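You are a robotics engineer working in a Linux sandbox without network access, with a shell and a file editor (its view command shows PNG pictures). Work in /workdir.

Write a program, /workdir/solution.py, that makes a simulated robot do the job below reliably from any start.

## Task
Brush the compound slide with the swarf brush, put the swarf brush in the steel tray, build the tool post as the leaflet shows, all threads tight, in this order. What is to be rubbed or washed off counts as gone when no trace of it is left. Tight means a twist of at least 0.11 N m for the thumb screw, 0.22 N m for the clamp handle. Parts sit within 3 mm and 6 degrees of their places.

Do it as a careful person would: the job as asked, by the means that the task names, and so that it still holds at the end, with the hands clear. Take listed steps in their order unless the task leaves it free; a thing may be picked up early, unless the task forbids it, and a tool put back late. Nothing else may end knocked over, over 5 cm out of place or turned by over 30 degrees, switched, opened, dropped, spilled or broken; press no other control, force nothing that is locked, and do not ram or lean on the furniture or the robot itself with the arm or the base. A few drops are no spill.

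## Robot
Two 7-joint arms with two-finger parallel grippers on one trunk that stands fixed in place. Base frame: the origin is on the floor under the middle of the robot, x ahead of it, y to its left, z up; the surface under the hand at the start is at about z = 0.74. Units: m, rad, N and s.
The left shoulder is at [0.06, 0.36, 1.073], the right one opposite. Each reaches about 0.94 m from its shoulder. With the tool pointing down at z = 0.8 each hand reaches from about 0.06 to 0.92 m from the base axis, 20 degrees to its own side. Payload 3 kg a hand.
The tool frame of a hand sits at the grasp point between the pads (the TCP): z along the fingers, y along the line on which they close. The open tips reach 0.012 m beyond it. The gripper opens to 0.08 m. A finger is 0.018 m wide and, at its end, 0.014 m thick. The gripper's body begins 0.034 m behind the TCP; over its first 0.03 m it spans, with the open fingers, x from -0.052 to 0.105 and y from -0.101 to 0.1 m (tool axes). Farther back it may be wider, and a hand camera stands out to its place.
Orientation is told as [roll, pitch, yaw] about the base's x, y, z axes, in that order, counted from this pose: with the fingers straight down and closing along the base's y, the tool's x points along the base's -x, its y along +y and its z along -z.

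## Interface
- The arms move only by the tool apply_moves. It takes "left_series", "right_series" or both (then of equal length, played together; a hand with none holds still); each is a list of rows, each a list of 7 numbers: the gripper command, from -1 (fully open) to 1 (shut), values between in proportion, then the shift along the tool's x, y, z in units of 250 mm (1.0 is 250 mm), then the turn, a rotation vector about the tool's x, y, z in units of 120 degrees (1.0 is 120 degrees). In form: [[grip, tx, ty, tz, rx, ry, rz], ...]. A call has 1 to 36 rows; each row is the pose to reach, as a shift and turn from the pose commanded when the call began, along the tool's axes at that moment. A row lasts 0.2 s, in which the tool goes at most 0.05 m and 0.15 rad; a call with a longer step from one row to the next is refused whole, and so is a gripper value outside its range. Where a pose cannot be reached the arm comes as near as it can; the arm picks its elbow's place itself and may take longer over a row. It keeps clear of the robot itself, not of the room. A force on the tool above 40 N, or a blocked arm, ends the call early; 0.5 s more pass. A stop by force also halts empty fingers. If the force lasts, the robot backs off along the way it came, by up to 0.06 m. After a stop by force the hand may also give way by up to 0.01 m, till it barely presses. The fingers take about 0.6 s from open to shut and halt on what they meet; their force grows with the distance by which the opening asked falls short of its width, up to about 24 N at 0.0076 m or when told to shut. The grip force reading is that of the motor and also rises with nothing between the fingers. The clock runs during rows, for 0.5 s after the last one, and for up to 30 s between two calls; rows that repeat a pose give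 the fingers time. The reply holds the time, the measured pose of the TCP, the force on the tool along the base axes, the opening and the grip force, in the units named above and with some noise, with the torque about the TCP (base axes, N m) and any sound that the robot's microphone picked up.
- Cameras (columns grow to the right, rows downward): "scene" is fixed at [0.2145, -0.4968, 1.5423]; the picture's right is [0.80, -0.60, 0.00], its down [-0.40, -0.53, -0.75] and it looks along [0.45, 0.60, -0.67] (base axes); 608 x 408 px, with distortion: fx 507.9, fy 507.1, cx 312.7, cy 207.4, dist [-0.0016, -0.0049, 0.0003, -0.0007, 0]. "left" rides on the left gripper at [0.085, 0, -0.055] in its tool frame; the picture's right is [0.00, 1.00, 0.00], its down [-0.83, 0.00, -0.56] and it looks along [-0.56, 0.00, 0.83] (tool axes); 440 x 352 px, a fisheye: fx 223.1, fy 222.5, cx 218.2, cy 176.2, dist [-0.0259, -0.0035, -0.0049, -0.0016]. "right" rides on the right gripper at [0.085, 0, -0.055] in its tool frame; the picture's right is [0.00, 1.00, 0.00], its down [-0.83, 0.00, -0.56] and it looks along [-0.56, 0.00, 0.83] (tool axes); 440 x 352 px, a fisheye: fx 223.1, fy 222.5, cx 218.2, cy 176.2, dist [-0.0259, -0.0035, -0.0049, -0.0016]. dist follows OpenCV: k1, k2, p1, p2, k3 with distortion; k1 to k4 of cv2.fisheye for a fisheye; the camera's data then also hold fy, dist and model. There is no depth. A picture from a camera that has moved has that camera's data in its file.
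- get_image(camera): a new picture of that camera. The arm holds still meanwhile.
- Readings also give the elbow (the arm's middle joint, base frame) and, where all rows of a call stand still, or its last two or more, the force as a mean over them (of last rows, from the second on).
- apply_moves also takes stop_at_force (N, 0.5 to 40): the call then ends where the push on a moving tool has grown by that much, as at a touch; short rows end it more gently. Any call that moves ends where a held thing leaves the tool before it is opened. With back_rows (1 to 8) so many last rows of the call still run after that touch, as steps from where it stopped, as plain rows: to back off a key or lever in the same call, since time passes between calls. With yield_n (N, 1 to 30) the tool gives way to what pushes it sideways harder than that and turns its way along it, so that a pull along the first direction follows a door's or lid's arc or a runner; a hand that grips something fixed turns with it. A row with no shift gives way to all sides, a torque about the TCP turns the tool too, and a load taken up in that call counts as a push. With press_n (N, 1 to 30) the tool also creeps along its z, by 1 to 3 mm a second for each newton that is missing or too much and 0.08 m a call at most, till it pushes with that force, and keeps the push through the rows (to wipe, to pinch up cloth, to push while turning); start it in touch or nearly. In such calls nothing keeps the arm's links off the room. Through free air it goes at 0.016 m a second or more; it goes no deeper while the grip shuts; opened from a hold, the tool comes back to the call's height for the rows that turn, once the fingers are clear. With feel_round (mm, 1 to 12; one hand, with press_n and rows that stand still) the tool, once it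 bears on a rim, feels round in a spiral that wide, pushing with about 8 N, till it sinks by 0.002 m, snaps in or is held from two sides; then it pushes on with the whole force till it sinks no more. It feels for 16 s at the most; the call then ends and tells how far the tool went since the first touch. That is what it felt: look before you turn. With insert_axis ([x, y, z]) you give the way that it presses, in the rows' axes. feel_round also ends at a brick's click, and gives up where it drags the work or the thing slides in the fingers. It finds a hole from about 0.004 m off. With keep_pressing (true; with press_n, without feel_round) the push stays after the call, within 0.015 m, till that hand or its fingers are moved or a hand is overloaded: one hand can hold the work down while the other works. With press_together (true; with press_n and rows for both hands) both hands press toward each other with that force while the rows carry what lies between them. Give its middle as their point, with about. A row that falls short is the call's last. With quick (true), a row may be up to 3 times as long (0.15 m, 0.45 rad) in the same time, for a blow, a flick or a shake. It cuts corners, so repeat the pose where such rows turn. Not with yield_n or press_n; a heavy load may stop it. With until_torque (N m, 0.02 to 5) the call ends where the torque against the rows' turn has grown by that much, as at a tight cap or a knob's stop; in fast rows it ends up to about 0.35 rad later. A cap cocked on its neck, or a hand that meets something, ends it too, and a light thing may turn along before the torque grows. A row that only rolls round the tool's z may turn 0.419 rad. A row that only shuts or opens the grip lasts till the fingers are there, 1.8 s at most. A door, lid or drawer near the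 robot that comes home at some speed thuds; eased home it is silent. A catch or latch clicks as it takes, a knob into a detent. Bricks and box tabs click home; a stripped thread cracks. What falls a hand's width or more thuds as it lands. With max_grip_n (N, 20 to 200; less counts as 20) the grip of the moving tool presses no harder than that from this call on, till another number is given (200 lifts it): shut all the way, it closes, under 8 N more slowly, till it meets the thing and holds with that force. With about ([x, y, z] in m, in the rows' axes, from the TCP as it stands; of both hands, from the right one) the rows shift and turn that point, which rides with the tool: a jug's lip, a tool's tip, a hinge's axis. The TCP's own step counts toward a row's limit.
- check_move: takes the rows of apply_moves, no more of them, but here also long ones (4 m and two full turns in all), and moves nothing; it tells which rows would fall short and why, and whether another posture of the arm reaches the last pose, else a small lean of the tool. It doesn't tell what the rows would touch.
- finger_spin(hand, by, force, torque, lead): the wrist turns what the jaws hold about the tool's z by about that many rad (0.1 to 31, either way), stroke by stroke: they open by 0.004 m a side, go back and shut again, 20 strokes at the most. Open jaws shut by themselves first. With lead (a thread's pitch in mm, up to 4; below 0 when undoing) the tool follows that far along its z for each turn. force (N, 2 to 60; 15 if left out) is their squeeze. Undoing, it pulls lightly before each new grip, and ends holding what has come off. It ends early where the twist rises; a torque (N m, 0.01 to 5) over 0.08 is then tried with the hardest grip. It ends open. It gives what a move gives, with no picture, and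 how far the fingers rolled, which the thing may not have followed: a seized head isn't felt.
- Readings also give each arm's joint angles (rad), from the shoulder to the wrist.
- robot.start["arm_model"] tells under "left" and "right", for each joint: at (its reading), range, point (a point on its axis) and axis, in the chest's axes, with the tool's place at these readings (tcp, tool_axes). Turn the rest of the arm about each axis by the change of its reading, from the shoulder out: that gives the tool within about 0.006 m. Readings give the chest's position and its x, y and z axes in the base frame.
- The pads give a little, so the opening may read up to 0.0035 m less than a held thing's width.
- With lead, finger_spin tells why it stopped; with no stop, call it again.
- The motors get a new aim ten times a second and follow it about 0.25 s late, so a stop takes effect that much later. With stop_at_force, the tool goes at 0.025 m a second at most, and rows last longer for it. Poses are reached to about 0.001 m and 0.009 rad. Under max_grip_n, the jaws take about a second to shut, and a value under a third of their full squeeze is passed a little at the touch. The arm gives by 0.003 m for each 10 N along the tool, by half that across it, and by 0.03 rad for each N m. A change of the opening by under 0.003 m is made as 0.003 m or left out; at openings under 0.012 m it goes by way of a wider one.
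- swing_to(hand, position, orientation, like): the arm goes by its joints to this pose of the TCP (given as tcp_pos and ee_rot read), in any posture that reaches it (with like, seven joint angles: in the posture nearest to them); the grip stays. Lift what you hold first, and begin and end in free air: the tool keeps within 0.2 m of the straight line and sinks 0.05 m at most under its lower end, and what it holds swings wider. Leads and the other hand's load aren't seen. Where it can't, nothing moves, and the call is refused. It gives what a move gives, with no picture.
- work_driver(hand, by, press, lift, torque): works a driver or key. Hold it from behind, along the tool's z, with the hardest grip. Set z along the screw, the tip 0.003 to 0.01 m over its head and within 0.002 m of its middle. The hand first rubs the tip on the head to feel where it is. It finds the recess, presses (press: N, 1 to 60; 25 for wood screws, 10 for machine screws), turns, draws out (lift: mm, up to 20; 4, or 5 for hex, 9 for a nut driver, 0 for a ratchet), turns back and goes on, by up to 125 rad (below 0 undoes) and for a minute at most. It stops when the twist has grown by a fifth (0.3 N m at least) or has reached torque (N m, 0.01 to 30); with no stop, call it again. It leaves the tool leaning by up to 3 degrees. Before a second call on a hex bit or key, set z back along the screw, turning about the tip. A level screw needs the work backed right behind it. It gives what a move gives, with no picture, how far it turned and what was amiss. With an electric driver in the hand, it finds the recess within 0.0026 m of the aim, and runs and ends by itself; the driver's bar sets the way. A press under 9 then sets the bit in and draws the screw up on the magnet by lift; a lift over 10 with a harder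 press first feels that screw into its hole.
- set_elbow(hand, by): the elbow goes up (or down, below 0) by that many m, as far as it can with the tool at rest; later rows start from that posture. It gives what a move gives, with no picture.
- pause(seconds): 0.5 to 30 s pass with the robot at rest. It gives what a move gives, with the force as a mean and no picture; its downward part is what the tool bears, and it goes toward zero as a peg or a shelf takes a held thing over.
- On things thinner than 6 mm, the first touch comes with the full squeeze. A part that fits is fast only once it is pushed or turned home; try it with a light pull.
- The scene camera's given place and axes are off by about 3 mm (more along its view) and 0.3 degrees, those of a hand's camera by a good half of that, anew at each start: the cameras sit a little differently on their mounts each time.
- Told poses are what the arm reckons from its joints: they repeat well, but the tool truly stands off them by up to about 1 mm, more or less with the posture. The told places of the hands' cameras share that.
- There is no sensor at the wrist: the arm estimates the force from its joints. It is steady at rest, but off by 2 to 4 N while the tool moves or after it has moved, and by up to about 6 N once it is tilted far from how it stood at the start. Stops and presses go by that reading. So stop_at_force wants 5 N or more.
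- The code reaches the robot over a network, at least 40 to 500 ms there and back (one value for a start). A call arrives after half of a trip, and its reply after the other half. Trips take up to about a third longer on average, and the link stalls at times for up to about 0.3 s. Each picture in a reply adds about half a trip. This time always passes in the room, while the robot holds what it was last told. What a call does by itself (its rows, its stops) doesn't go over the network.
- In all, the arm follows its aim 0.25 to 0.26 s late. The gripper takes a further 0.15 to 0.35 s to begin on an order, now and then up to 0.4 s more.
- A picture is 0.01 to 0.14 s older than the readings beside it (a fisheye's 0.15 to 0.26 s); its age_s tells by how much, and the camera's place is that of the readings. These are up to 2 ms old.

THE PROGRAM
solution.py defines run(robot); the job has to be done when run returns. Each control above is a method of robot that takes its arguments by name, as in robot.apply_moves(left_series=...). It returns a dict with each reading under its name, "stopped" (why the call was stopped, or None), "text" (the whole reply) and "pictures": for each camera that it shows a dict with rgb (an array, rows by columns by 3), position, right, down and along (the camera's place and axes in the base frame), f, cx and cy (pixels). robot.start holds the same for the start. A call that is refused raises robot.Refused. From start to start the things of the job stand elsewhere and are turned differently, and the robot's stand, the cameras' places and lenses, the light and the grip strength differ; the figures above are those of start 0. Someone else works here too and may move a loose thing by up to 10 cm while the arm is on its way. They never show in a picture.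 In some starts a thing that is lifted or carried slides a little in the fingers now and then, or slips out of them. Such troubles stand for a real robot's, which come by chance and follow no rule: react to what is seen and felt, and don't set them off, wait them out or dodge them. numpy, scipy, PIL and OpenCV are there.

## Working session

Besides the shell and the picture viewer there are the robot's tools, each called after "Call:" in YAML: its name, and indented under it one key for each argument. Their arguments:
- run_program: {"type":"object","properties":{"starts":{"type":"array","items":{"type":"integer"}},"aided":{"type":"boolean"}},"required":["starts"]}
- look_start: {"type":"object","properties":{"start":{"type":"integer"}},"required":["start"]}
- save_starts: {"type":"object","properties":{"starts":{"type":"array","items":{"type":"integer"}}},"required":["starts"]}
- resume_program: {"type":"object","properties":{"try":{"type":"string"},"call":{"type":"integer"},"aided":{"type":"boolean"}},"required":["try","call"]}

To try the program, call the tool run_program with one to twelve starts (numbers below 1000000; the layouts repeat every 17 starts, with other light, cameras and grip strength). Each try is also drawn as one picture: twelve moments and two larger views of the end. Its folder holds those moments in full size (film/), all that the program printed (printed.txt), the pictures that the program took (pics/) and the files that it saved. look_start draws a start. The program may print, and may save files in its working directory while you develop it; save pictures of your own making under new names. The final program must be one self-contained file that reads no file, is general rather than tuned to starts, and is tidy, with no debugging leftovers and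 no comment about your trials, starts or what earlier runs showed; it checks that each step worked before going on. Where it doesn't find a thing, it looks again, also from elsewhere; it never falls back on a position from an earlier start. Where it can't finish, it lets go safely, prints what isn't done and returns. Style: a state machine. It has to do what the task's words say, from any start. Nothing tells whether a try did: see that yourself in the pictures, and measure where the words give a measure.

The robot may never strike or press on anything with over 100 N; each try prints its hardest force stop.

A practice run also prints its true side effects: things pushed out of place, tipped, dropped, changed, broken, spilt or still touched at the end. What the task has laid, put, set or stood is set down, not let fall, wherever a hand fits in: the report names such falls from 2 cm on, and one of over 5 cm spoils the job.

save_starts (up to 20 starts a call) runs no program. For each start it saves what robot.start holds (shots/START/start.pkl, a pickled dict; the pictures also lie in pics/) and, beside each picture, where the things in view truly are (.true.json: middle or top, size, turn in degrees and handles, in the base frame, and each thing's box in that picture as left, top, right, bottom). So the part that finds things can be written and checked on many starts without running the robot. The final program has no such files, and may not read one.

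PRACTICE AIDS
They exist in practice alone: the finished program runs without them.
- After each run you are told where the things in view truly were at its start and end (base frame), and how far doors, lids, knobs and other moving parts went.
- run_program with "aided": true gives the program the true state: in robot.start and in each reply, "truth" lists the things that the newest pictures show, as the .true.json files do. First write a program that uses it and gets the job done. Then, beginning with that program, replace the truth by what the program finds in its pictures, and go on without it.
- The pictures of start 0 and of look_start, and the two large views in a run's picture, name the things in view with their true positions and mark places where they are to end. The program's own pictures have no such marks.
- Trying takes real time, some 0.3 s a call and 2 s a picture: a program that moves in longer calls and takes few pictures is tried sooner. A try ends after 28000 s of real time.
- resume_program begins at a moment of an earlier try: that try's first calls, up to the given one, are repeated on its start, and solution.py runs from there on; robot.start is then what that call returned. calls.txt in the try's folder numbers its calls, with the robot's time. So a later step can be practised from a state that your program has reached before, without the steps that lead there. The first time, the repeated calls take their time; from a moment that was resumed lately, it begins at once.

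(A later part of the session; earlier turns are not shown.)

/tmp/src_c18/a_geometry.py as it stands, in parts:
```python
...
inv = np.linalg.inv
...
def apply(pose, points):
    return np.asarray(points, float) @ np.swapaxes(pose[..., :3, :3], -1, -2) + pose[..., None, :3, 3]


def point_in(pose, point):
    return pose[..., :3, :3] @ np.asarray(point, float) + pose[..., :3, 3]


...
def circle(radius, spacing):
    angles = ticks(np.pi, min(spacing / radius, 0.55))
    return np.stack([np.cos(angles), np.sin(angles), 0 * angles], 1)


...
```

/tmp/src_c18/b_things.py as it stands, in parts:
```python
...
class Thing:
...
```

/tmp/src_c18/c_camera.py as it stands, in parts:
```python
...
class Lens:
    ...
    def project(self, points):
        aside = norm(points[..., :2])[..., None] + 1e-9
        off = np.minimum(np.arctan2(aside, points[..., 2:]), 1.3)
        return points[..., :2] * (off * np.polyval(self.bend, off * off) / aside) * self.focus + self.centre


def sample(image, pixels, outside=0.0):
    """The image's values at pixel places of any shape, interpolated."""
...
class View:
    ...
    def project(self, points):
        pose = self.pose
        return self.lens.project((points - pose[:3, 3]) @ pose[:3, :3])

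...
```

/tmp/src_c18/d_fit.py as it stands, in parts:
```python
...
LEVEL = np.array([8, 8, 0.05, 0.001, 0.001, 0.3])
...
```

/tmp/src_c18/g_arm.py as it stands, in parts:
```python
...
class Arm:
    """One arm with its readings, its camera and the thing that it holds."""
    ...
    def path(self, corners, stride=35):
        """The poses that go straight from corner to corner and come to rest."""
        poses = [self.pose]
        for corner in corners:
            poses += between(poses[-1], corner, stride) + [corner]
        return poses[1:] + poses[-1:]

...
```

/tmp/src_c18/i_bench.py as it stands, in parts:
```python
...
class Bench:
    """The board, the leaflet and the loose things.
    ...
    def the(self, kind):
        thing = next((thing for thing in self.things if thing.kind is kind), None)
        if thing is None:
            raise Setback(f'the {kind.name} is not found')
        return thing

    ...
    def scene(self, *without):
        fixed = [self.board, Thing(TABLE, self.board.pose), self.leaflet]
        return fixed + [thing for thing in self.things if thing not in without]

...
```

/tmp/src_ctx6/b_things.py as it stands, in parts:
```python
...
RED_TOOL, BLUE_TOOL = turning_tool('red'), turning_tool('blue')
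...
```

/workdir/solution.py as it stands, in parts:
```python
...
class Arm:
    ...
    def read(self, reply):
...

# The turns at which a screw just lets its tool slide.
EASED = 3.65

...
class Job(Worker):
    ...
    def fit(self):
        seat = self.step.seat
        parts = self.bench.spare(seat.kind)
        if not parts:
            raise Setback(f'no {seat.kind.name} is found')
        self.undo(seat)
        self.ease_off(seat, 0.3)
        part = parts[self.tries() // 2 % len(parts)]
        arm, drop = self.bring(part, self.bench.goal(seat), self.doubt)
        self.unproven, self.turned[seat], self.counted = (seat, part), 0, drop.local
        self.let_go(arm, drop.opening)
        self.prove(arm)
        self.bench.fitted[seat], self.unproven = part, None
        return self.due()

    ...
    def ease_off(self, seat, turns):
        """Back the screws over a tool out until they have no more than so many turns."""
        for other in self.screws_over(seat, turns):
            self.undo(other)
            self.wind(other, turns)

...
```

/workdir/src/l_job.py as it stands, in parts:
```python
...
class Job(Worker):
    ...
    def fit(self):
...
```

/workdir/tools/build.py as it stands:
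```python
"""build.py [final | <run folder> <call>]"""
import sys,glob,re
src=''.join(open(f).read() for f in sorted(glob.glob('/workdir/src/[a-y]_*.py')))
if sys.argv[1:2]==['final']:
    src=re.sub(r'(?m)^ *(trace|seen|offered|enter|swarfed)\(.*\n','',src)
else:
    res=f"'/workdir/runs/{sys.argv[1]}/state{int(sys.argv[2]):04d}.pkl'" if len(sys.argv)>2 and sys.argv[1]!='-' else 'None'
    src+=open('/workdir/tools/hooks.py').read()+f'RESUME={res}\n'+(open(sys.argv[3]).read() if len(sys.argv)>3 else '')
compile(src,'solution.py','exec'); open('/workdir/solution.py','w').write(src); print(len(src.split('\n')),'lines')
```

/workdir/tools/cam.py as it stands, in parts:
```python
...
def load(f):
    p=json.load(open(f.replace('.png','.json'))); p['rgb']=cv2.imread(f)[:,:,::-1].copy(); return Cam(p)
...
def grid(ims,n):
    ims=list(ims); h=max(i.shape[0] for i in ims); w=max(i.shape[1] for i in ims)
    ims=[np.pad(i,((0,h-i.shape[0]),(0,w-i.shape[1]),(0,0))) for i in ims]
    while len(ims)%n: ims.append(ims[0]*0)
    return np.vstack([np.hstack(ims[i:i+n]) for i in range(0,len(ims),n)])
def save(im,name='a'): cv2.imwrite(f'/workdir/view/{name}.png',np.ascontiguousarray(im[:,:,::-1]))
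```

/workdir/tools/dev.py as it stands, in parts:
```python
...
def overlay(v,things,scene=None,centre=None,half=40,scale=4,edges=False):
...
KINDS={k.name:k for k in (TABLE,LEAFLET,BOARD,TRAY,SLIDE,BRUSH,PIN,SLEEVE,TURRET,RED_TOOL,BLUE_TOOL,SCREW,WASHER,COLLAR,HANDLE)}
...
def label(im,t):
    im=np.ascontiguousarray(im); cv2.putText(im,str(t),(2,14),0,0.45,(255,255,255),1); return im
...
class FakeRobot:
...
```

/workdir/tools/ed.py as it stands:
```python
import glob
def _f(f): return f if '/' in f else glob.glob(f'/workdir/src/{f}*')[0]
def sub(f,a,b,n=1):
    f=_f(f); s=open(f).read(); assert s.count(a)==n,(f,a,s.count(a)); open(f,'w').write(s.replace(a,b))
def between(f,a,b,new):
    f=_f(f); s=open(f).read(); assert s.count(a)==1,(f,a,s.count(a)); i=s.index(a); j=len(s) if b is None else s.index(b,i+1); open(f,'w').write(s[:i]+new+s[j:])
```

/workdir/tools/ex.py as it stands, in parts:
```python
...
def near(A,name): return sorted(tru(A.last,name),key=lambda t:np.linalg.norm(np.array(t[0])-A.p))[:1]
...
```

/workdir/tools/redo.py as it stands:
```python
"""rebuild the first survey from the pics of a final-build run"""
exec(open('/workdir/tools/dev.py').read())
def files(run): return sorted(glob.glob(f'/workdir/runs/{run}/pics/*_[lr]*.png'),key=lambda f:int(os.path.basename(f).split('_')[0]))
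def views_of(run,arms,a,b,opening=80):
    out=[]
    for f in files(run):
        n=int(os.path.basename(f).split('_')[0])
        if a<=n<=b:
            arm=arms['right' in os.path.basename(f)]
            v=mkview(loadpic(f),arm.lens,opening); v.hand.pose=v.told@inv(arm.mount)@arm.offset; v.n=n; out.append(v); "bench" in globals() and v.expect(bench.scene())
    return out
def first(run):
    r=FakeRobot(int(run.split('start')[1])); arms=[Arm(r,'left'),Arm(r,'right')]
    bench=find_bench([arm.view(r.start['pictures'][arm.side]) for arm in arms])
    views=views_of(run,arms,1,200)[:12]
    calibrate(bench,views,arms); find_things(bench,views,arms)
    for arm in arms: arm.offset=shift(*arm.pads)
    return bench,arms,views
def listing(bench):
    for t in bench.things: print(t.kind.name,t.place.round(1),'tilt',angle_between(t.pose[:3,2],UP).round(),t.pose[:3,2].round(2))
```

```bash
cd /workdir && export OMP_NUM_THREADS=1 OPENBLAS_NUM_THREADS=1 && python3 - <<'E'
exec(open('/workdir/tools/ed.py').read())
sub('l',"self.ease_off(seat, 0.3)","self.ease_off(seat, OPENED)")
sub('l',"""# The turns at which a screw just lets its tool slide.
EASED = 3.65""","""# The turns at which a screw just lets its tool slide, and at which it lets the tool be put in.
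EASED, OPENED = 3.65, 0.7""")
E
python3 tools/build.py final && python3 tools/lint.py; cp solution.py /tmp/final_061.py; wc solution.py
```

```text
2646 lines
undefined names set()
unknown attrs {'uniform', 'apply_moves', 'get_image', 'swing_to', 'Refused'}
unused {'orient', '_', 'finish', 'stow', 'run_down', '__str__', 'survey', 'screw_in', 'secure', 'clamp', 'tighten', 'recover', 'inspect', 'align'}
long lines []
  2645  16340 132477 solution.py
```

Call:
run_program:
  starts: [77,78,79,80,81]

```text
start 77: the program ran to its end; ended at 2641 s after 1146 calls; force stops 0; side effects: none; picture: runs/061_start77/film.png
truly, at the start (base frame, m): swarf brush middle [0.66, 0.2, 0.768], turned -90.0 degrees; compound slide middle [0.77, -0.026, 0.803], turned -90.0 degrees; post tray top [0.745, 0.337, 0.759], turned -90.0 degrees; index pin middle [0.843, -0.322, 0.765], turned 153.0 degrees; centre sleeve middle [0.875, -0.291, 0.776], turned 111.0 degrees; tool turret middle [0.775, 0.16, 0.776], turned -90.0 degrees; blue turning tool middle [0.783, 0.247, 0.768], turned -90.0 degrees; red turning tool middle [0.782, -0.185, 0.768], turned 90.0 degrees; thrust washer middle [0.66, -0.243, 0.764], turned -90.0 degrees; spacing collar middle [0.759, -0.357, 0.753], turned -125.0 degrees; thumb screw middle [0.573, 0.012, 0.747], turned 169.0 degrees; thumb screw middle [0.625, -0.155, 0.762], turned -156.0 degrees; thumb screw middle [0.679, -0.177, 0.762], turned -165.0 degrees; thumb screw middle [0.839, 0.143, 0.762], turned -56.0 degrees; clamp handle middle [0.8, -0.26, 0.781], turned 0.0 degrees
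truly, at the end (base frame, m): swarf brush middle [0.717, 0.337, 0.766], turned 1.0 degrees; compound slide middle [0.771, -0.025, 0.803], turned -90.0 degrees; post tray top [0.745, 0.337, 0.759], turned -90.0 degrees; tool turret middle [0.771, 0.036, 0.802], turned -91.0 degrees; blue turning tool middle [0.774, 0.058, 0.798], turned -91.0 degrees; red turning tool middle [0.768, 0.013, 0.798], turned 90.0 degrees; thrust washer middle [0.771, 0.035, 0.825], turned 74.0 degrees; spacing collar middle [0.771, 0.035, 0.834], turned 65.0 degrees; thumb screw middle [0.749, 0.058, 0.825], turned 25.0 degrees; thumb screw middle [0.793, 0.013, 0.825], turned -131.0 degrees; thumb screw middle [0.794, 0.058, 0.825], turned -179.0 degrees; thumb screw middle [0.748, 0.013, 0.825], turned 170.0 degrees; clamp handle middle [0.77, 0.068, 0.868], turned 91.0 degrees; steel tray middle [0.745, 0.337, 0.764], turned -90.0 degrees
truly, parts that move: green brush bristles turns from 0 (shut) to 50 (open) degrees: 0.6 at the start, -16.6 to 0.6 on the way, 0.5 at the end
fit: the left arm was held up: stopped in row 4 (left hand): the held thing left the tool; the commanded pose is now the measured one
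fit: the spacing collar is not between the fingers as meant
clamp: a move was refused: row 1 steps farther than a row can; nothing moved
The job is done.

start 78: the program ran to its end; ended at 1049 s after 407 calls; force stops 0; side effects: none; picture: runs/061_start78/film.png
truly, at the start (base frame, m): swarf brush middle [0.66, 0.301, 0.768], turned -90.0 degrees; compound slide middle [0.77, 0.074, 0.803], turned -90.0 degrees; post tray top [0.745, 0.437, 0.759], turned -90.0 degrees; index pin middle [0.62, 0.201, 0.765], turned -140.0 degrees; centre sleeve middle [0.792, -0.241, 0.776], turned 86.0 degrees; tool turret middle [0.845, 0.282, 0.776], turned 5.0 degrees; blue turning tool middle [0.783, 0.347, 0.768], turned -90.0 degrees; red turning tool middle [0.782, -0.085, 0.768], turned 90.0 degrees; thrust washer middle [0.66, -0.143, 0.764], turned -90.0 degrees; spacing collar middle [0.62, -0.037, 0.762], turned 103.0 degrees; thumb screw middle [0.836, 0.004, 0.762], turned -8.0 degrees; thumb screw middle [0.749, -0.053, 0.762], turned 149.0 degrees; thumb screw middle [0.727, 0.275, 0.762], turned 95.0 degrees; thumb screw middle [0.717, -0.143, 0.762], turned 131.0 degrees; clamp handle middle [0.8, -0.16, 0.781], turned 0.0 degrees
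truly, at the end (base frame, m): swarf brush middle [0.717, 0.437, 0.766], turned -1.0 degrees; compound slide middle [0.77, 0.074, 0.803], turned -90.0 degrees; post tray top [0.745, 0.437, 0.759], turned -90.0 degrees; centre sleeve middle [0.77, 0.135, 0.802], turned 112.0 degrees; tool turret middle [0.77, 0.135, 0.802], turned 0.0 degrees; blue turning tool middle [0.783, 0.347, 0.768], turned -90.0 degrees; red turning tool middle [0.737, 0.015, 0.776], turned 0.0 degrees; thrust washer middle [0.66, -0.143, 0.764], turned -90.0 degrees; spacing collar middle [0.62, -0.037, 0.762], turned 103.0 degrees; thumb screw middle [0.836, 0.005, 0.762], turned 41.0 degrees; thumb screw middle [0.749, -0.054, 0.762], turned -163.0 degrees; thumb screw middle [0.733, 0.276, 0.762], turned 21.0 degrees; thumb screw middle [0.711, -0.147, 0.762], turned -155.0 degrees; clamp handle middle [0.8, -0.16, 0.78], turned 0.0 degrees; steel tray middle [0.745, 0.437, 0.764], turned -90.0 degrees
truly, parts that move: green brush bristles turns from 0 (shut) to 50 (open) degrees: 0.6 at the start, -19.7 to 0.6 on the way, 0.5 at the end
fit: the left arm was held up: stopped in row 10 (left hand): the held thing left the tool; the commanded pose is now the measured one
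fit: no red tool is found
fit: no red tool is found
fit: no red tool is found
fit: no red tool is found
fit: no red tool is found
fit: no red tool is found
fit: no red tool is found
Not done: fit the red tool; fit the blue tool; align the blue tool; fit the thumb screw; screw in the thumb screw; align the red tool; tighten the thumb screw; align the tool turret; fit the thrust washer; fit the spacing collar; fit the clamp handle; screw down the clamp handle; pull tight the clamp handle; inspect the tool post

start 79: the program ran to its end; ended at 2354 s after 883 calls; force stops 0; side effects: none; picture: runs/061_start79/film.png
truly, at the start (base frame, m): swarf brush middle [0.66, 0.151, 0.768], turned -90.0 degrees; compound slide middle [0.77, -0.076, 0.803], turned -90.0 degrees; post tray top [0.745, 0.287, 0.759], turned -90.0 degrees; centre sleeve middle [0.606, -0.378, 0.776], turned 134.0 degrees; tool turret middle [0.849, 0.101, 0.776], turned -142.0 degrees; blue turning tool middle [0.783, 0.197, 0.768], turned -90.0 degrees; red turning tool middle [0.782, -0.235, 0.768], turned 90.0 degrees; thrust washer middle [0.66, -0.293, 0.764], turned -90.0 degrees; spacing collar middle [0.573, -0.147, 0.747], turned -24.0 degrees; thumb screw middle [0.85, -0.111, 0.762], turned -25.0 degrees; thumb screw middle [0.61, -0.288, 0.761], turned -166.0 degrees; thumb screw middle [0.799, -0.291, 0.762], turned 153.0 degrees; thumb screw middle [0.686, -0.196, 0.762], turned 19.0 degrees; clamp handle middle [0.796, -0.403, 0.76], turned 165.0 degrees; green brush bristles middle [0.66, 0.049, 0.769], turned to 0.6 degrees (shut 0.0, open 50.0); steel tray middle [0.745, 0.287, 0.764], turned -90.0 degrees
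truly, at the end (base frame, m): swarf brush middle [0.72, 0.287, 0.766], turned 0.0 degrees; compound slide middle [0.77, -0.075, 0.803], turned -90.0 degrees; post tray top [0.745, 0.287, 0.759], turned -90.0 degrees; centre sleeve middle [0.771, -0.014, 0.802], turned 152.0 degrees; tool turret middle [0.771, -0.014, 0.802], turned 180.0 degrees; blue turning tool middle [0.774, 0.008, 0.798], turned -91.0 degrees; red turning tool middle [0.769, -0.037, 0.798], turned 90.0 degrees; thrust washer middle [0.771, -0.014, 0.825], turned -107.0 degrees; spacing collar middle [0.771, -0.014, 0.834], turned -32.0 degrees; thumb screw middle [0.794, 0.008, 0.825], turned -147.0 degrees; thumb screw middle [0.748, -0.037, 0.825], turned 172.0 degrees; thumb screw middle [0.793, -0.037, 0.825], turned -120.0 degrees; thumb screw middle [0.749, 0.008, 0.825], turned 50.0 degrees; clamp handle middle [0.739, -0.004, 0.868], turned 161.0 degrees
truly, parts that move: green brush bristles turns from 0 (shut) to 50 (open) degrees: 0.6 at the start, -19.4 to 0.6 on the way, 0.5 at the end
The job is done.

start 80: the program ran to its end; ended at 2456 s after 1030 calls; force stops 0; side effects: none; picture: runs/061_start80/film.png
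truly, at the start (base frame, m): swarf brush middle [0.66, 0.2, 0.768], turned -90.0 degrees; compound slide middle [0.77, -0.026, 0.803], turned -90.0 degrees; post tray top [0.745, 0.337, 0.759], turned -90.0 degrees; centre sleeve middle [0.622, 0.07, 0.776], turned 160.0 degrees; tool turret middle [0.84, 0.181, 0.776], turned -54.0 degrees; blue turning tool middle [0.783, 0.247, 0.768], turned -90.0 degrees; red turning tool middle [0.782, -0.185, 0.768], turned 90.0 degrees; thrust washer middle [0.66, -0.243, 0.764], turned -90.0 degrees; spacing collar middle [0.592, -0.168, 0.747], turned 166.0 degrees; thumb screw middle [0.615, 0.031, 0.762], turned -139.0 degrees; thumb screw middle [0.596, 0.178, 0.756], turned 159.0 degrees; thumb screw middle [0.614, -0.132, 0.761], turned -166.0 degrees; thumb screw middle [0.708, -0.24, 0.762], turned 27.0 degrees; clamp handle middle [0.8, -0.26, 0.781], turned 0.0 degrees; green brush bristles middle [0.66, 0.099, 0.769], turned to 0.6 degrees (shut 0.0, open 50.0)
truly, at the end (base frame, m): swarf brush middle [0.717, 0.337, 0.766], turned 0.0 degrees; compound slide middle [0.77, -0.026, 0.803], turned -90.0 degrees; post tray top [0.745, 0.337, 0.759], turned -90.0 degrees; tool turret middle [0.77, 0.035, 0.802], turned -90.0 degrees; blue turning tool middle [0.774, 0.057, 0.798], turned -90.0 degrees; red turning tool middle [0.767, 0.012, 0.798], turned 89.0 degrees; spacing collar middle [0.771, 0.034, 0.834], turned -22.0 degrees; thumb screw middle [0.792, 0.012, 0.825], turned -137.0 degrees; thumb screw middle [0.793, 0.057, 0.825], turned 49.0 degrees; thumb screw middle [0.747, 0.013, 0.825], turned 169.0 degrees; thumb screw middle [0.748, 0.058, 0.825], turned 159.0 degrees; clamp handle middle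 [0.803, 0.039, 0.868], turned 7.0 degrees; steel tray middle [0.745, 0.337, 0.764], turned -90.0 degrees
truly, parts that move: green brush bristles turns from 0 (shut) to 50 (open) degrees: 0.6 at the start, -19.4 to 0.6 on the way, 0.5 at the end
fit: the left arm was held up: stopped in row 6 (left hand): the held thing left the tool; the commanded pose is now the measured one
The job is done.

start 81: the program ran to its end; ended at 2138 s after 912 calls; force stops 0; side effects: none; picture: runs/061_start81/film.png
truly, at the start (base frame, m): swarf brush middle [0.66, 0.25, 0.768], turned -90.0 degrees; compound slide middle [0.77, 0.024, 0.803], turned -90.0 degrees; post tray top [0.745, 0.387, 0.759], turned -90.0 degrees; index pin middle [0.629, 0.124, 0.765], turned -40.0 degrees; centre sleeve middle [0.688, -0.293, 0.776], turned -72.0 degrees; tool turret middle [0.58, 0.014, 0.77], turned -111.0 degrees; blue turning tool middle [0.783, 0.297, 0.768], turned -90.0 degrees; red turning tool middle [0.782, -0.135, 0.768], turned 90.0 degrees; thrust washer middle [0.66, -0.193, 0.764], turned -90.0 degrees; spacing collar middle [0.879, -0.225, 0.762], turned 154.0 degrees; thumb screw middle [0.669, -0.125, 0.762], turned -147.0 degrees; thumb screw middle [0.871, -0.077, 0.762], turned -85.0 degrees; thumb screw middle [0.735, 0.23, 0.762], turned -158.0 degrees; thumb screw middle [0.589, 0.239, 0.747], turned -170.0 degrees; clamp handle middle [0.594, -0.164, 0.759], turned 79.0 degrees; green brush bristles middle [0.66, 0.149, 0.769], turned to 0.6 degrees (shut 0.0, open 50.0)
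truly, at the end (base frame, m): swarf brush middle [0.717, 0.386, 0.766], turned 0.0 degrees; compound slide middle [0.77, 0.024, 0.803], turned -90.0 degrees; post tray top [0.745, 0.387, 0.759], turned -90.0 degrees; tool turret middle [0.769, 0.085, 0.802], turned -92.0 degrees; blue turning tool middle [0.773, 0.107, 0.798], turned -91.0 degrees; red turning tool middle [0.766, 0.063, 0.798], turned 88.0 degrees; spacing collar middle [0.77, 0.084, 0.834], turned 142.0 degrees; thumb screw middle [0.747, 0.108, 0.825], turned 130.0 degrees; thumb screw middle [0.791, 0.062, 0.825], turned 74.0 degrees; thumb screw middle [0.746, 0.063, 0.825], turned 23.0 degrees; clamp handle middle [0.742, 0.103, 0.868], turned 146.0 degrees; steel tray middle [0.745, 0.387, 0.764], turned -90.0 degrees
truly, parts that move: green brush bristles turns from 0 (shut) to 50 (open) degrees: 0.6 at the start, -18.1 to 0.6 on the way, 0.5 at the end
The job is done.
```

```bash
cd /workdir && grep -n -i "left the tool" runs/061_start78/calls.txt | head; ls runs/061_start78/pics | awk -F_ '{printf "%s%s ", $1, substr($2,1,1)}' | tr ' ' '\n' | uniq | tr '\n' ' ' | cut -c1-1500; sed -n 1,5p runs/061_start78/calls.txt
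```

```text
000l 000r 000s 005l 008l 010l 014l 017l 019l 029r 031r 034r 038r 043r 046r 053l 055l 058l 068l 070l 079l 088l 091l 098l 101l 104l 106l 115l 119l 123l 126l 129l 134r 136r 138r 147r 152r 156r 161l 163l 165l 174l 179l 183l 186l 189l 191l 204l 206l 208l 211l 214l 216l 221r 223r 226r 229r 231r 233r 240r 242r 244r 247r 250r 252r 257l 259l 261l 265l 269l 271l 278l 280l 282l 285l 287l 289l 295r 297r 299r 302r 306r 308r 315r 317r 319r 322r 324r 326r 332l 334l 336l 339l 341l 343l 350l 352l 354l 357l 359l 361l 367r 369r 371r 374r 376r 378r 385r 387r 389r 392r 394r 396r 401l 404l 406l 409l 413l 415l 421l 424l 426l 429l 431l 433l 438r 440r 442r 445r 450r 452r 
1 4.5 s apply_moves
2 5.7 s apply_moves
3 9.9 s apply_moves
4 10.3 s get_image
5 13.5 s apply_moves
```

View /workdir/runs/061_start78/film.png

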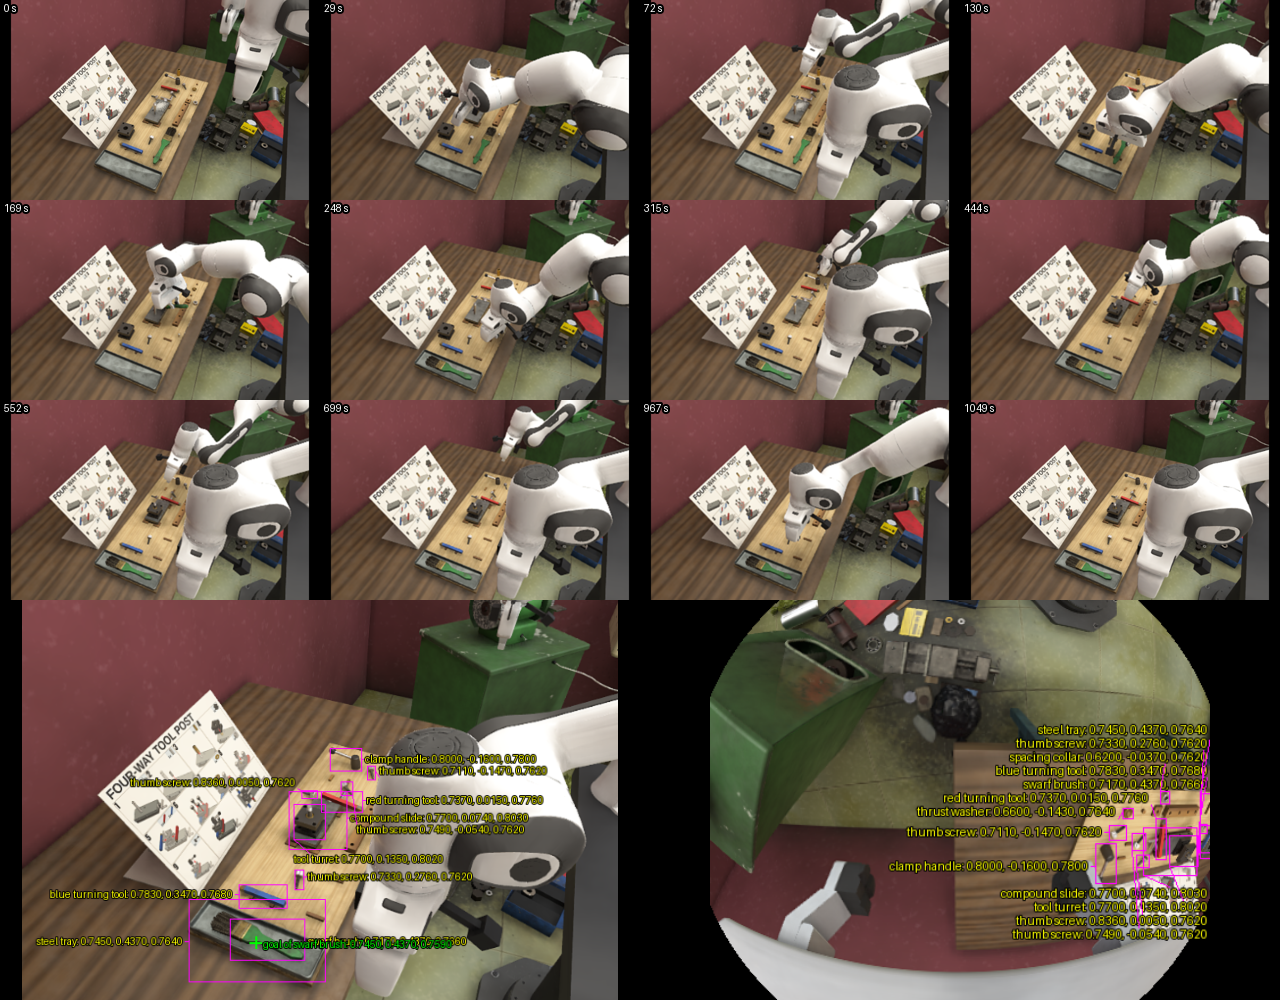

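Call:
save_starts:
  starts: [77,78,80]

```text
shots/77: start.pkl, pics/000_scene.true.json, pics/000_right.true.json, pics/000_left.true.json
shots/78: start.pkl, pics/000_scene.true.json, pics/000_right.true.json, pics/000_left.true.json
shots/80: start.pkl, pics/000_scene.true.json, pics/000_right.true.json, pics/000_left.true.json
```

```bash
cd /workdir && export OMP_NUM_THREADS=1 OPENBLAS_NUM_THREADS=1 && cat > /tmp/t1.py <<'E'
exec(open('/workdir/tools/redo.py').read())
TRACE=False
run='061_start78'
t0=time.time(); bench,arms,views=first(run); print(time.time()-t0)
listing(bench)
pickle.dump(([(t.kind.name,t.pose) for t in bench.scene()],[a.lens.pose for a in arms],[a.offset for a in arms]),open('/tmp/b78.pkl','wb'))
vs=views_of(run,arms,204,233)
c=np.array([737,15,776.])
save(grid([label(overlay(v,[],centre=c,half=70,scale=3),v.n) for v in near(vs,c,6)],3))
E
python3 /tmp/t1.py
```

```text
29.290911436080933
tray [744.7 436.  755. ] tilt 0.0 [-0. -0.  1.]
compound slide [770.2 134.9 781. ] tilt 0.0 [ 0. -0.  1.]
swarf brush [659.4 272.  768.7] tilt 1.0 [-0.01  0.01  1.  ]
red tool [785.2 -84.8 768.1] tilt 0.0 [-0. -0.  1.]
blue tool [780.5 346.7 767.7] tilt 0.0 [-0. -0.  1.]
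tool turret [845.1 281.5 776. ] tilt 0.0 [-0. -0.  1.]
clamp handle [ 766.5 -159.9  773.8] tilt 3.0 [ 0.06 -0.    1.  ]
spacing collar [619.6 -36.7 761.8] tilt 0.0 [-0. -0.  1.]
centre sleeve [ 792.4 -240.8  775.5] tilt 0.0 [-0. -0.  1.]
thrust washer [ 659.7 -142.7  763.6] tilt 0.0 [-0.  0.  1.]
thumb screw [727.9 259.5 764.6] tilt 80.0 [ 0.09 -0.98  0.17]
thumb screw [762.2 -60.7 764.6] tilt 80.0 [ 0.84 -0.52  0.17]
thumb screw [ 726.8 -154.2  764.6] tilt 80.0 [ 0.64 -0.75  0.17]
thumb screw [821.3   5.6 764.6] tilt 80.0 [-0.98  0.12  0.17]
index pin [619.8 201.5 765.5] tilt 0.0 [-0.  0.  1.]
```

View /workdir/view/a.png

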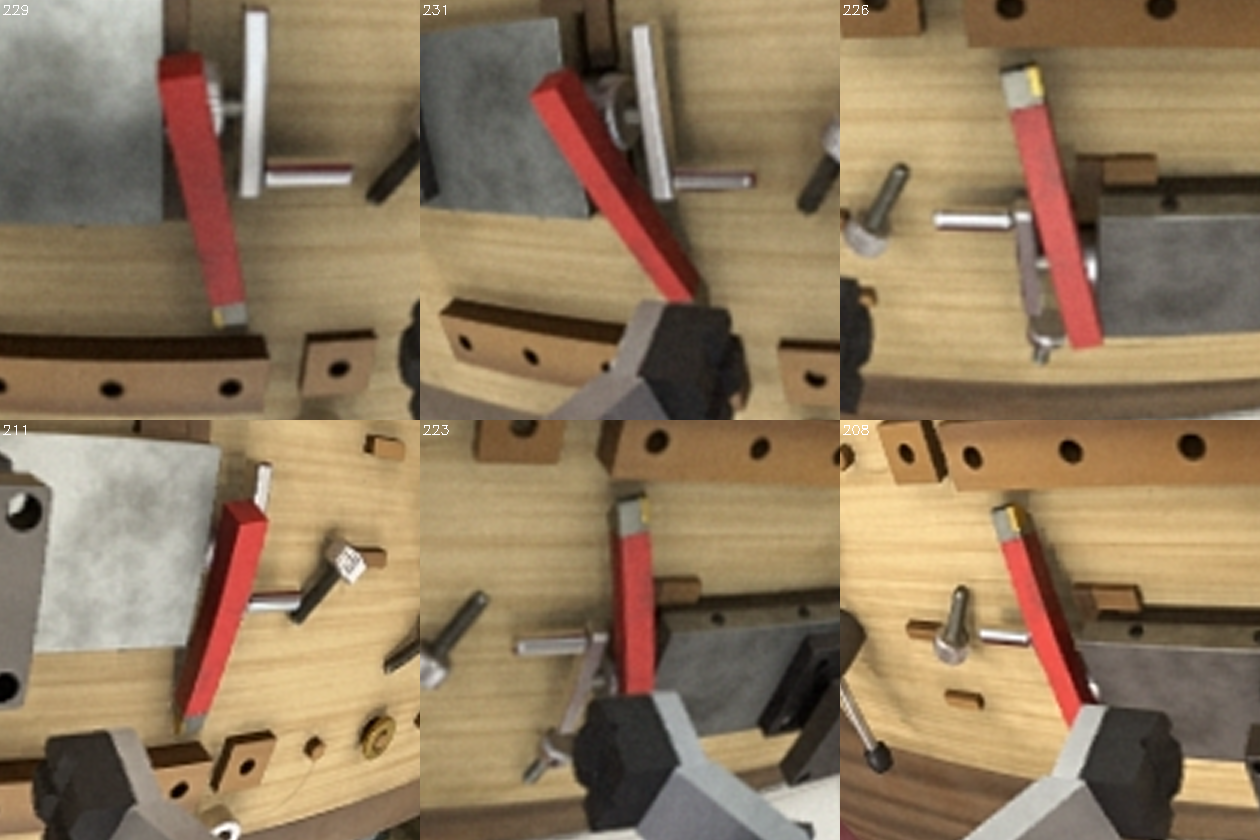

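```bash
cd /workdir; cat tools/drops.py | head -30; cat tools/dropped.py
```

```text
"""where dropped things were last seen, and where they came to rest"""
import pickle,sys,re,glob,os,numpy as np
N={'steel tray':'tray','blue turning tool':'blue tool','red turning tool':'red tool'}
for d in sorted(sum((glob.glob(f'/workdir/runs/{p}*') for p in sys.argv[1:]),[])):
    if not os.path.exists(d+'/log.txt') or not os.path.exists(d+'/views.pkl'): continue
    calls=[int(m) for m in re.findall(r'\[(\d+) \d+s\] SETBACK.*held thing left',open(d+'/log.txt').read())]
    if not calls: continue
    f=open(d+'/views.pkl','rb'); V=[]
    try:
        while f.peek(1): m=pickle.load(f); m.pop('rgb',0); V.append(m)
    except Exception: pass
    T=lambda m:[(N.get(x['name'],x['name']),np.array(x['centre'])*1000,x.get('tilt')) for x in m['truth'] if 'centre' in x]
    end=open(d+'/printed.txt').read().strip().split('\n')[-1][:30]
    for c in calls:
        a=[m for m in V if m['n']<=c]; b=[m for m in V if m['n']>c]
        if not a or not b: continue
        A=T(a[-1]); B=T(b[min(8,len(b)-1)])
        new=[x for x in B if not any(y[0]==x[0] and np.linalg.norm(x[1]-y[1])<2 for y in A)]
        old=[x for x in A if not any(y[0]==x[0] and np.linalg.norm(x[1]-y[1])<2 for y in B)]
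        for x in new:
            o=[y for y in old if y[0]==x[0]]
            print(os.path.basename(d),c,x[0],'from',[(y[1].round().astype(int).tolist(),y[2]) for y in o],'held' if a[-1]['load'] else '','to',x[1].round().astype(int).tolist(),x[2],'|',end)
        if not new: print(os.path.basename(d),c,'?|',end)
"""route of each part when it lies dropped on the bare board"""
exec(open('/workdir/tools/dev.py').read())
TRACE=False
nod=lambda *s: np.zeros(s)
def one(L):
    b,arms=bench_of(L); out=[]; t0=time.time()
    def bring(th,goal):
        s=''
        try:
            for hop in range(4):
                T=b.terrain(th); R=Route(th.kind,goal,b.stops(th,T),T,arms,nod)
                p=R.pick(th)
                if p is None or p.drag is not None: raise Setback("nopick" if p is None else "drag")
                arm,G,hand,w=p.arm,inv(p.hold),p.hand,p.width; arm.load=th; arm.hold=inv(G); arm.width=w; arm.square=True
                c=appraise(hand[None],np.array([w]),T,[arm])[0][0,0]
                d=R.drop(arm); place,pose=d.place,d.local; th.pose=place.anchor.pose@pose; h2=th.pose@G; arm.load=None
                c2=appraise(h2[None],np.array([w]),T,[arm])[0][0,0]
                s+=f"{arm.side[0]}{angle_between(hand[:3,2],-UP):.0f}/{angle_between(h2[:3,2],-UP):.0f}"+(f"({c:.0f},{c2:.0f})" if max(c,c2)>3 else '')+('' if w==PINCHES[th.kind][0].width else f'w{w:.0f}')+('' if R.grasps is grasps_of(th.kind) else 'AWK')+(f'^{d.lift}' if d.lift else '')+('' if place is goal else '>S>' if place.catches else '>F>' if place.anchor is b.board else '>DECK>')
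                if place is goal: break
            else: s+='DEADEND'
        except Setback as e: s+='FAIL'+str(e)[:8]
        return s
    br=b.the(BRUSH); br.pose=b.the(TRAY).pose@shift(z=11)
    for i,seat in enumerate(SEATS):
        th=b.spare(seat.kind)[0]
        if th.kind.name.split()[-1] in sys.argv[2].split(',') and i not in (5,6,7):
            for rest in (th.kind.rests or LYING):
                spot=b.bare_spots(b.terrain(th))[L%2]; pose=turn('z',40)@tilted(rest)
                th.pose=b.board.pose@shift(*spot-apply(pose,th.kind.creases[:,0])[:,2].min()*UP)@pose
                out.append(f'{th.kind.name.split()[-1][:3]}{rest}:'+bring(th,b.goal(seat)))
        b.fitted[seat]=th; th.pose=b.seat_pose(seat)
    print(f'L{L} {time.time()-t0:.0f}s',' '.join(out),flush=True)
from multiprocessing import Pool
cv2.setNumThreads(1)
if len(sys.argv)>3: exec(open(sys.argv[3]).read())
Pool(2).map(one,list(map(int,sys.argv[1].split(','))),1)
```

```bash
cd /workdir && python3 tools/drops.py 2>&1 | cut -c1-200 | tail -50
```

```text
(no output)
```

```bash
cd /workdir && time python3 tools/drops.py 0 2>&1 | cut -c1-170 | tail -70
```

```text
023_start1 274 tool post board from []  to [745, 115, 755] 0 | fit: the tool turret is no lon
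027_start1 204 swarf brush from [([683, 28, 846], 30)] held to [660, 103, 779] 7 | Not done: brush the compound s
027_start1 204 green brush bristles from [([660, -57, 795], None)] held to [756, 75, 790] None | Not done: brush the compound s
027_start3 536 thrust washer from [] held to [660, -293, 764] 0 | Not done: fit a thumb screw; f
027_start3 536 thumb screw from [([723, 97, 776], 81)] held to [724, 97, 762] 80 | Not done: fit a thumb screw; f
060_start50 48 index pin from [([865, 79, 765], 0)]  to [828, 86, 765] 0 | The job is done.
060_start50 48 thumb screw from [([706, -22, 762], 80), ([811, -209, 762], 80)]  to [700, -26, 762] 80 | The job is done.
060_start50 48 thumb screw from [([706, -22, 762], 80), ([811, -209, 762], 80)]  to [815, -215, 762] 80 | The job is done.
060_start56 218 index pin from []  to [828, -21, 765] 0 | The job is done.
060_start56 286 index pin from [([828, -21, 765], 0)]  to [821, -2, 765] 0 | The job is done.
060_start56 385 tool turret from [([851, 245, 776], 0)]  to [829, 222, 776] 0 | The job is done.
060_start56 487 red tool from [([768, 95, 839], 4)] held to [768, 85, 787] 90 | The job is done.
real	0m1.367s
user	0m0.274s
sys	0m0.171s
```

```bash
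cd /workdir && export OMP_NUM_THREADS=1 OPENBLAS_NUM_THREADS=1 && cat > tools/b78.py <<'E'
exec(open('/workdir/tools/redo.py').read())
def rebuilt(run):
    f=f'/tmp/b{run.split("start")[1]}.pkl'
    if not os.path.exists(f):
        bench,arms,views=first(run)
        pickle.dump(([(t.kind.name,t.pose) for t in bench.scene()],[a.lens.pose for a in arms],[a.offset for a in arms]),open(f,'wb'))
    sc,lp,off=pickle.load(open(f,'rb')); sc=[Thing(KINDS[n],p) for n,p in sc]
    r=FakeRobot(int(run.split('start')[1])); arms=[Arm(r,'left'),Arm(r,'right')]
    for a,l,o in zip(arms,lp,off): a.lens.pose=l; a.offset=o
    b=Bench(sc[0],sc[2]); b.things=sc[3:]
    return b,arms
E
cat > /tmp/t2.py <<'E'
exec(open('/workdir/tools/b78.py').read())
TRACE=False
run='061_start78'
bench,arms=rebuilt(run)
red=bench.the(RED_TOOL); blue=bench.the(BLUE_TOOL)
vs=views_of(run,arms,1,191)
ims=[]
for t in (red,blue):
    c=point_in(t.pose,(50,0,0))
    for v in near(vs,c,6):
        ims.append(label(overlay(v,[t],centre=c,half=22,scale=7),v.n))
save(grid(ims,4))
E
python3 /tmp/t2.py
```

```text
(no output)
```

View /workdir/view/a.png

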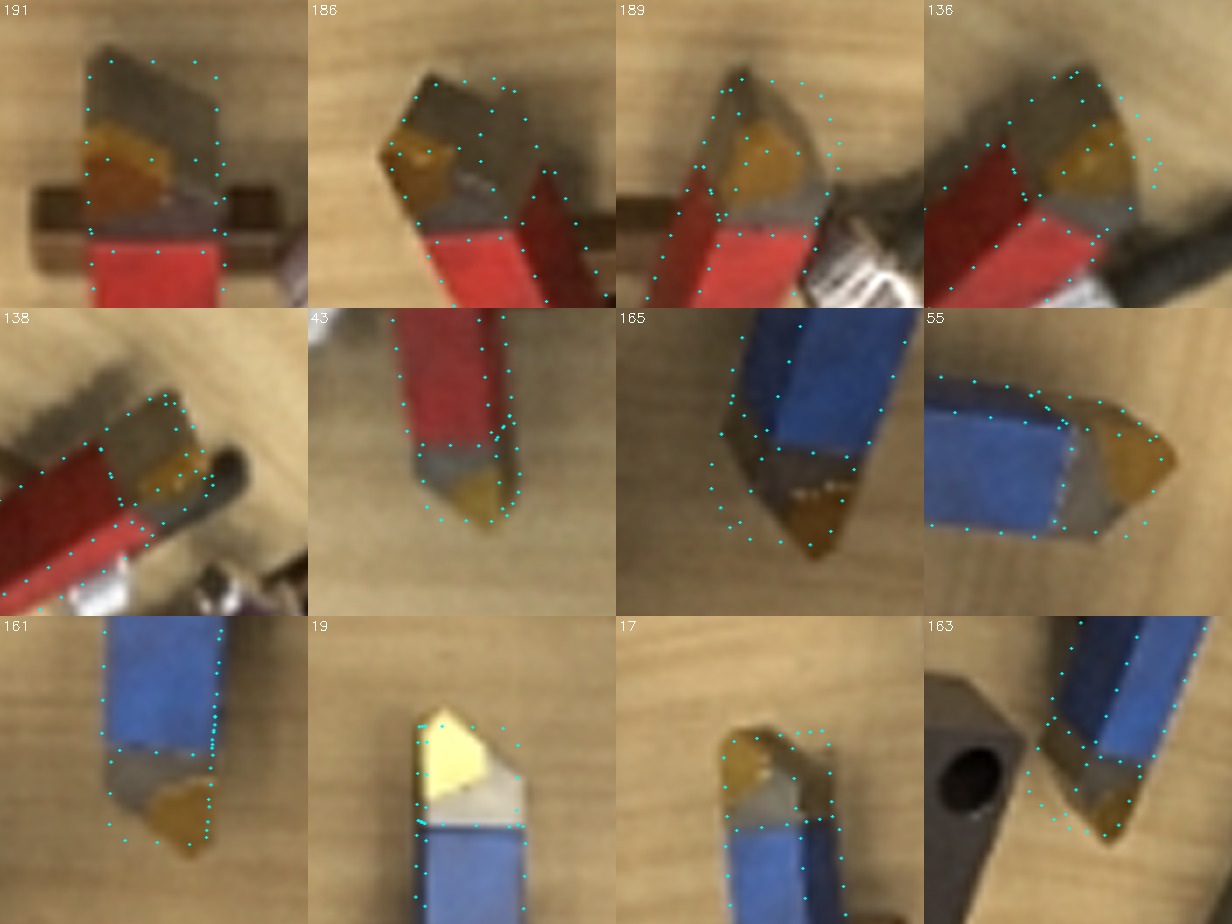

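```bash
cd /workdir && export OMP_NUM_THREADS=1 OPENBLAS_NUM_THREADS=1 && cat > /tmp/t2.py <<'E'
exec(open('/workdir/tools/b78.py').read())
TRACE=False
run='061_start78'
bench,arms=rebuilt(run)
red=bench.the(RED_TOOL); blue=bench.the(BLUE_TOOL)
vs=views_of(run,arms,1,191); V={v.n:v for v in vs}
ims=[]
for t,ns in ((red,(191,186,189,136)),(blue,(165,55,161,19))):
    fit({t:LEVEL},[V[n] for n in ns],bench.scene(t))
    for n in ns:
        v=V[n]; ys,xs=np.mgrid[15:-15:-0.1,35:65:0.1]
        im=sample(v.raw.astype(np.float32),v.project(apply(t.pose,np.dstack([xs,ys,0*xs+6])))).astype(np.uint8)
        im=np.ascontiguousarray(im)
        for x in range(36,65,4):
            for y in range(-12,13,3): cv2.circle(im,(int((x-35)*10),int((15-y)*10)),2 if (x,y)==(44,0) else 1,(0,255,255),-1)
        ims.append(label(im,n))
# side views
for t,n,y in ((red,138,6),(red,186,-6),(red,136,6),(blue,163,-6)):
    v=V[n]; zs,xs=np.mgrid[15:-15:-0.1,35:65:0.1]
    y=6*np.sign(point_in(inv(t.pose),v.eye)[1])
    im=np.ascontiguousarray(sample(v.raw.astype(np.float32),v.project(apply(t.pose,np.dstack([xs,0*xs+y,zs])))).astype(np.uint8))
    for x in range(36,65,4):
        for z in range(-12,13,3): cv2.circle(im,(int((x-35)*10),int((15-z)*10)),2 if (x,z)==(44,0) else 1,(0,255,255),-1)
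    ims.append(label(im,f'{n} y={y}'))
save(grid(ims,4))
E
python3 /tmp/t2.py
```

```text
(no output)
```

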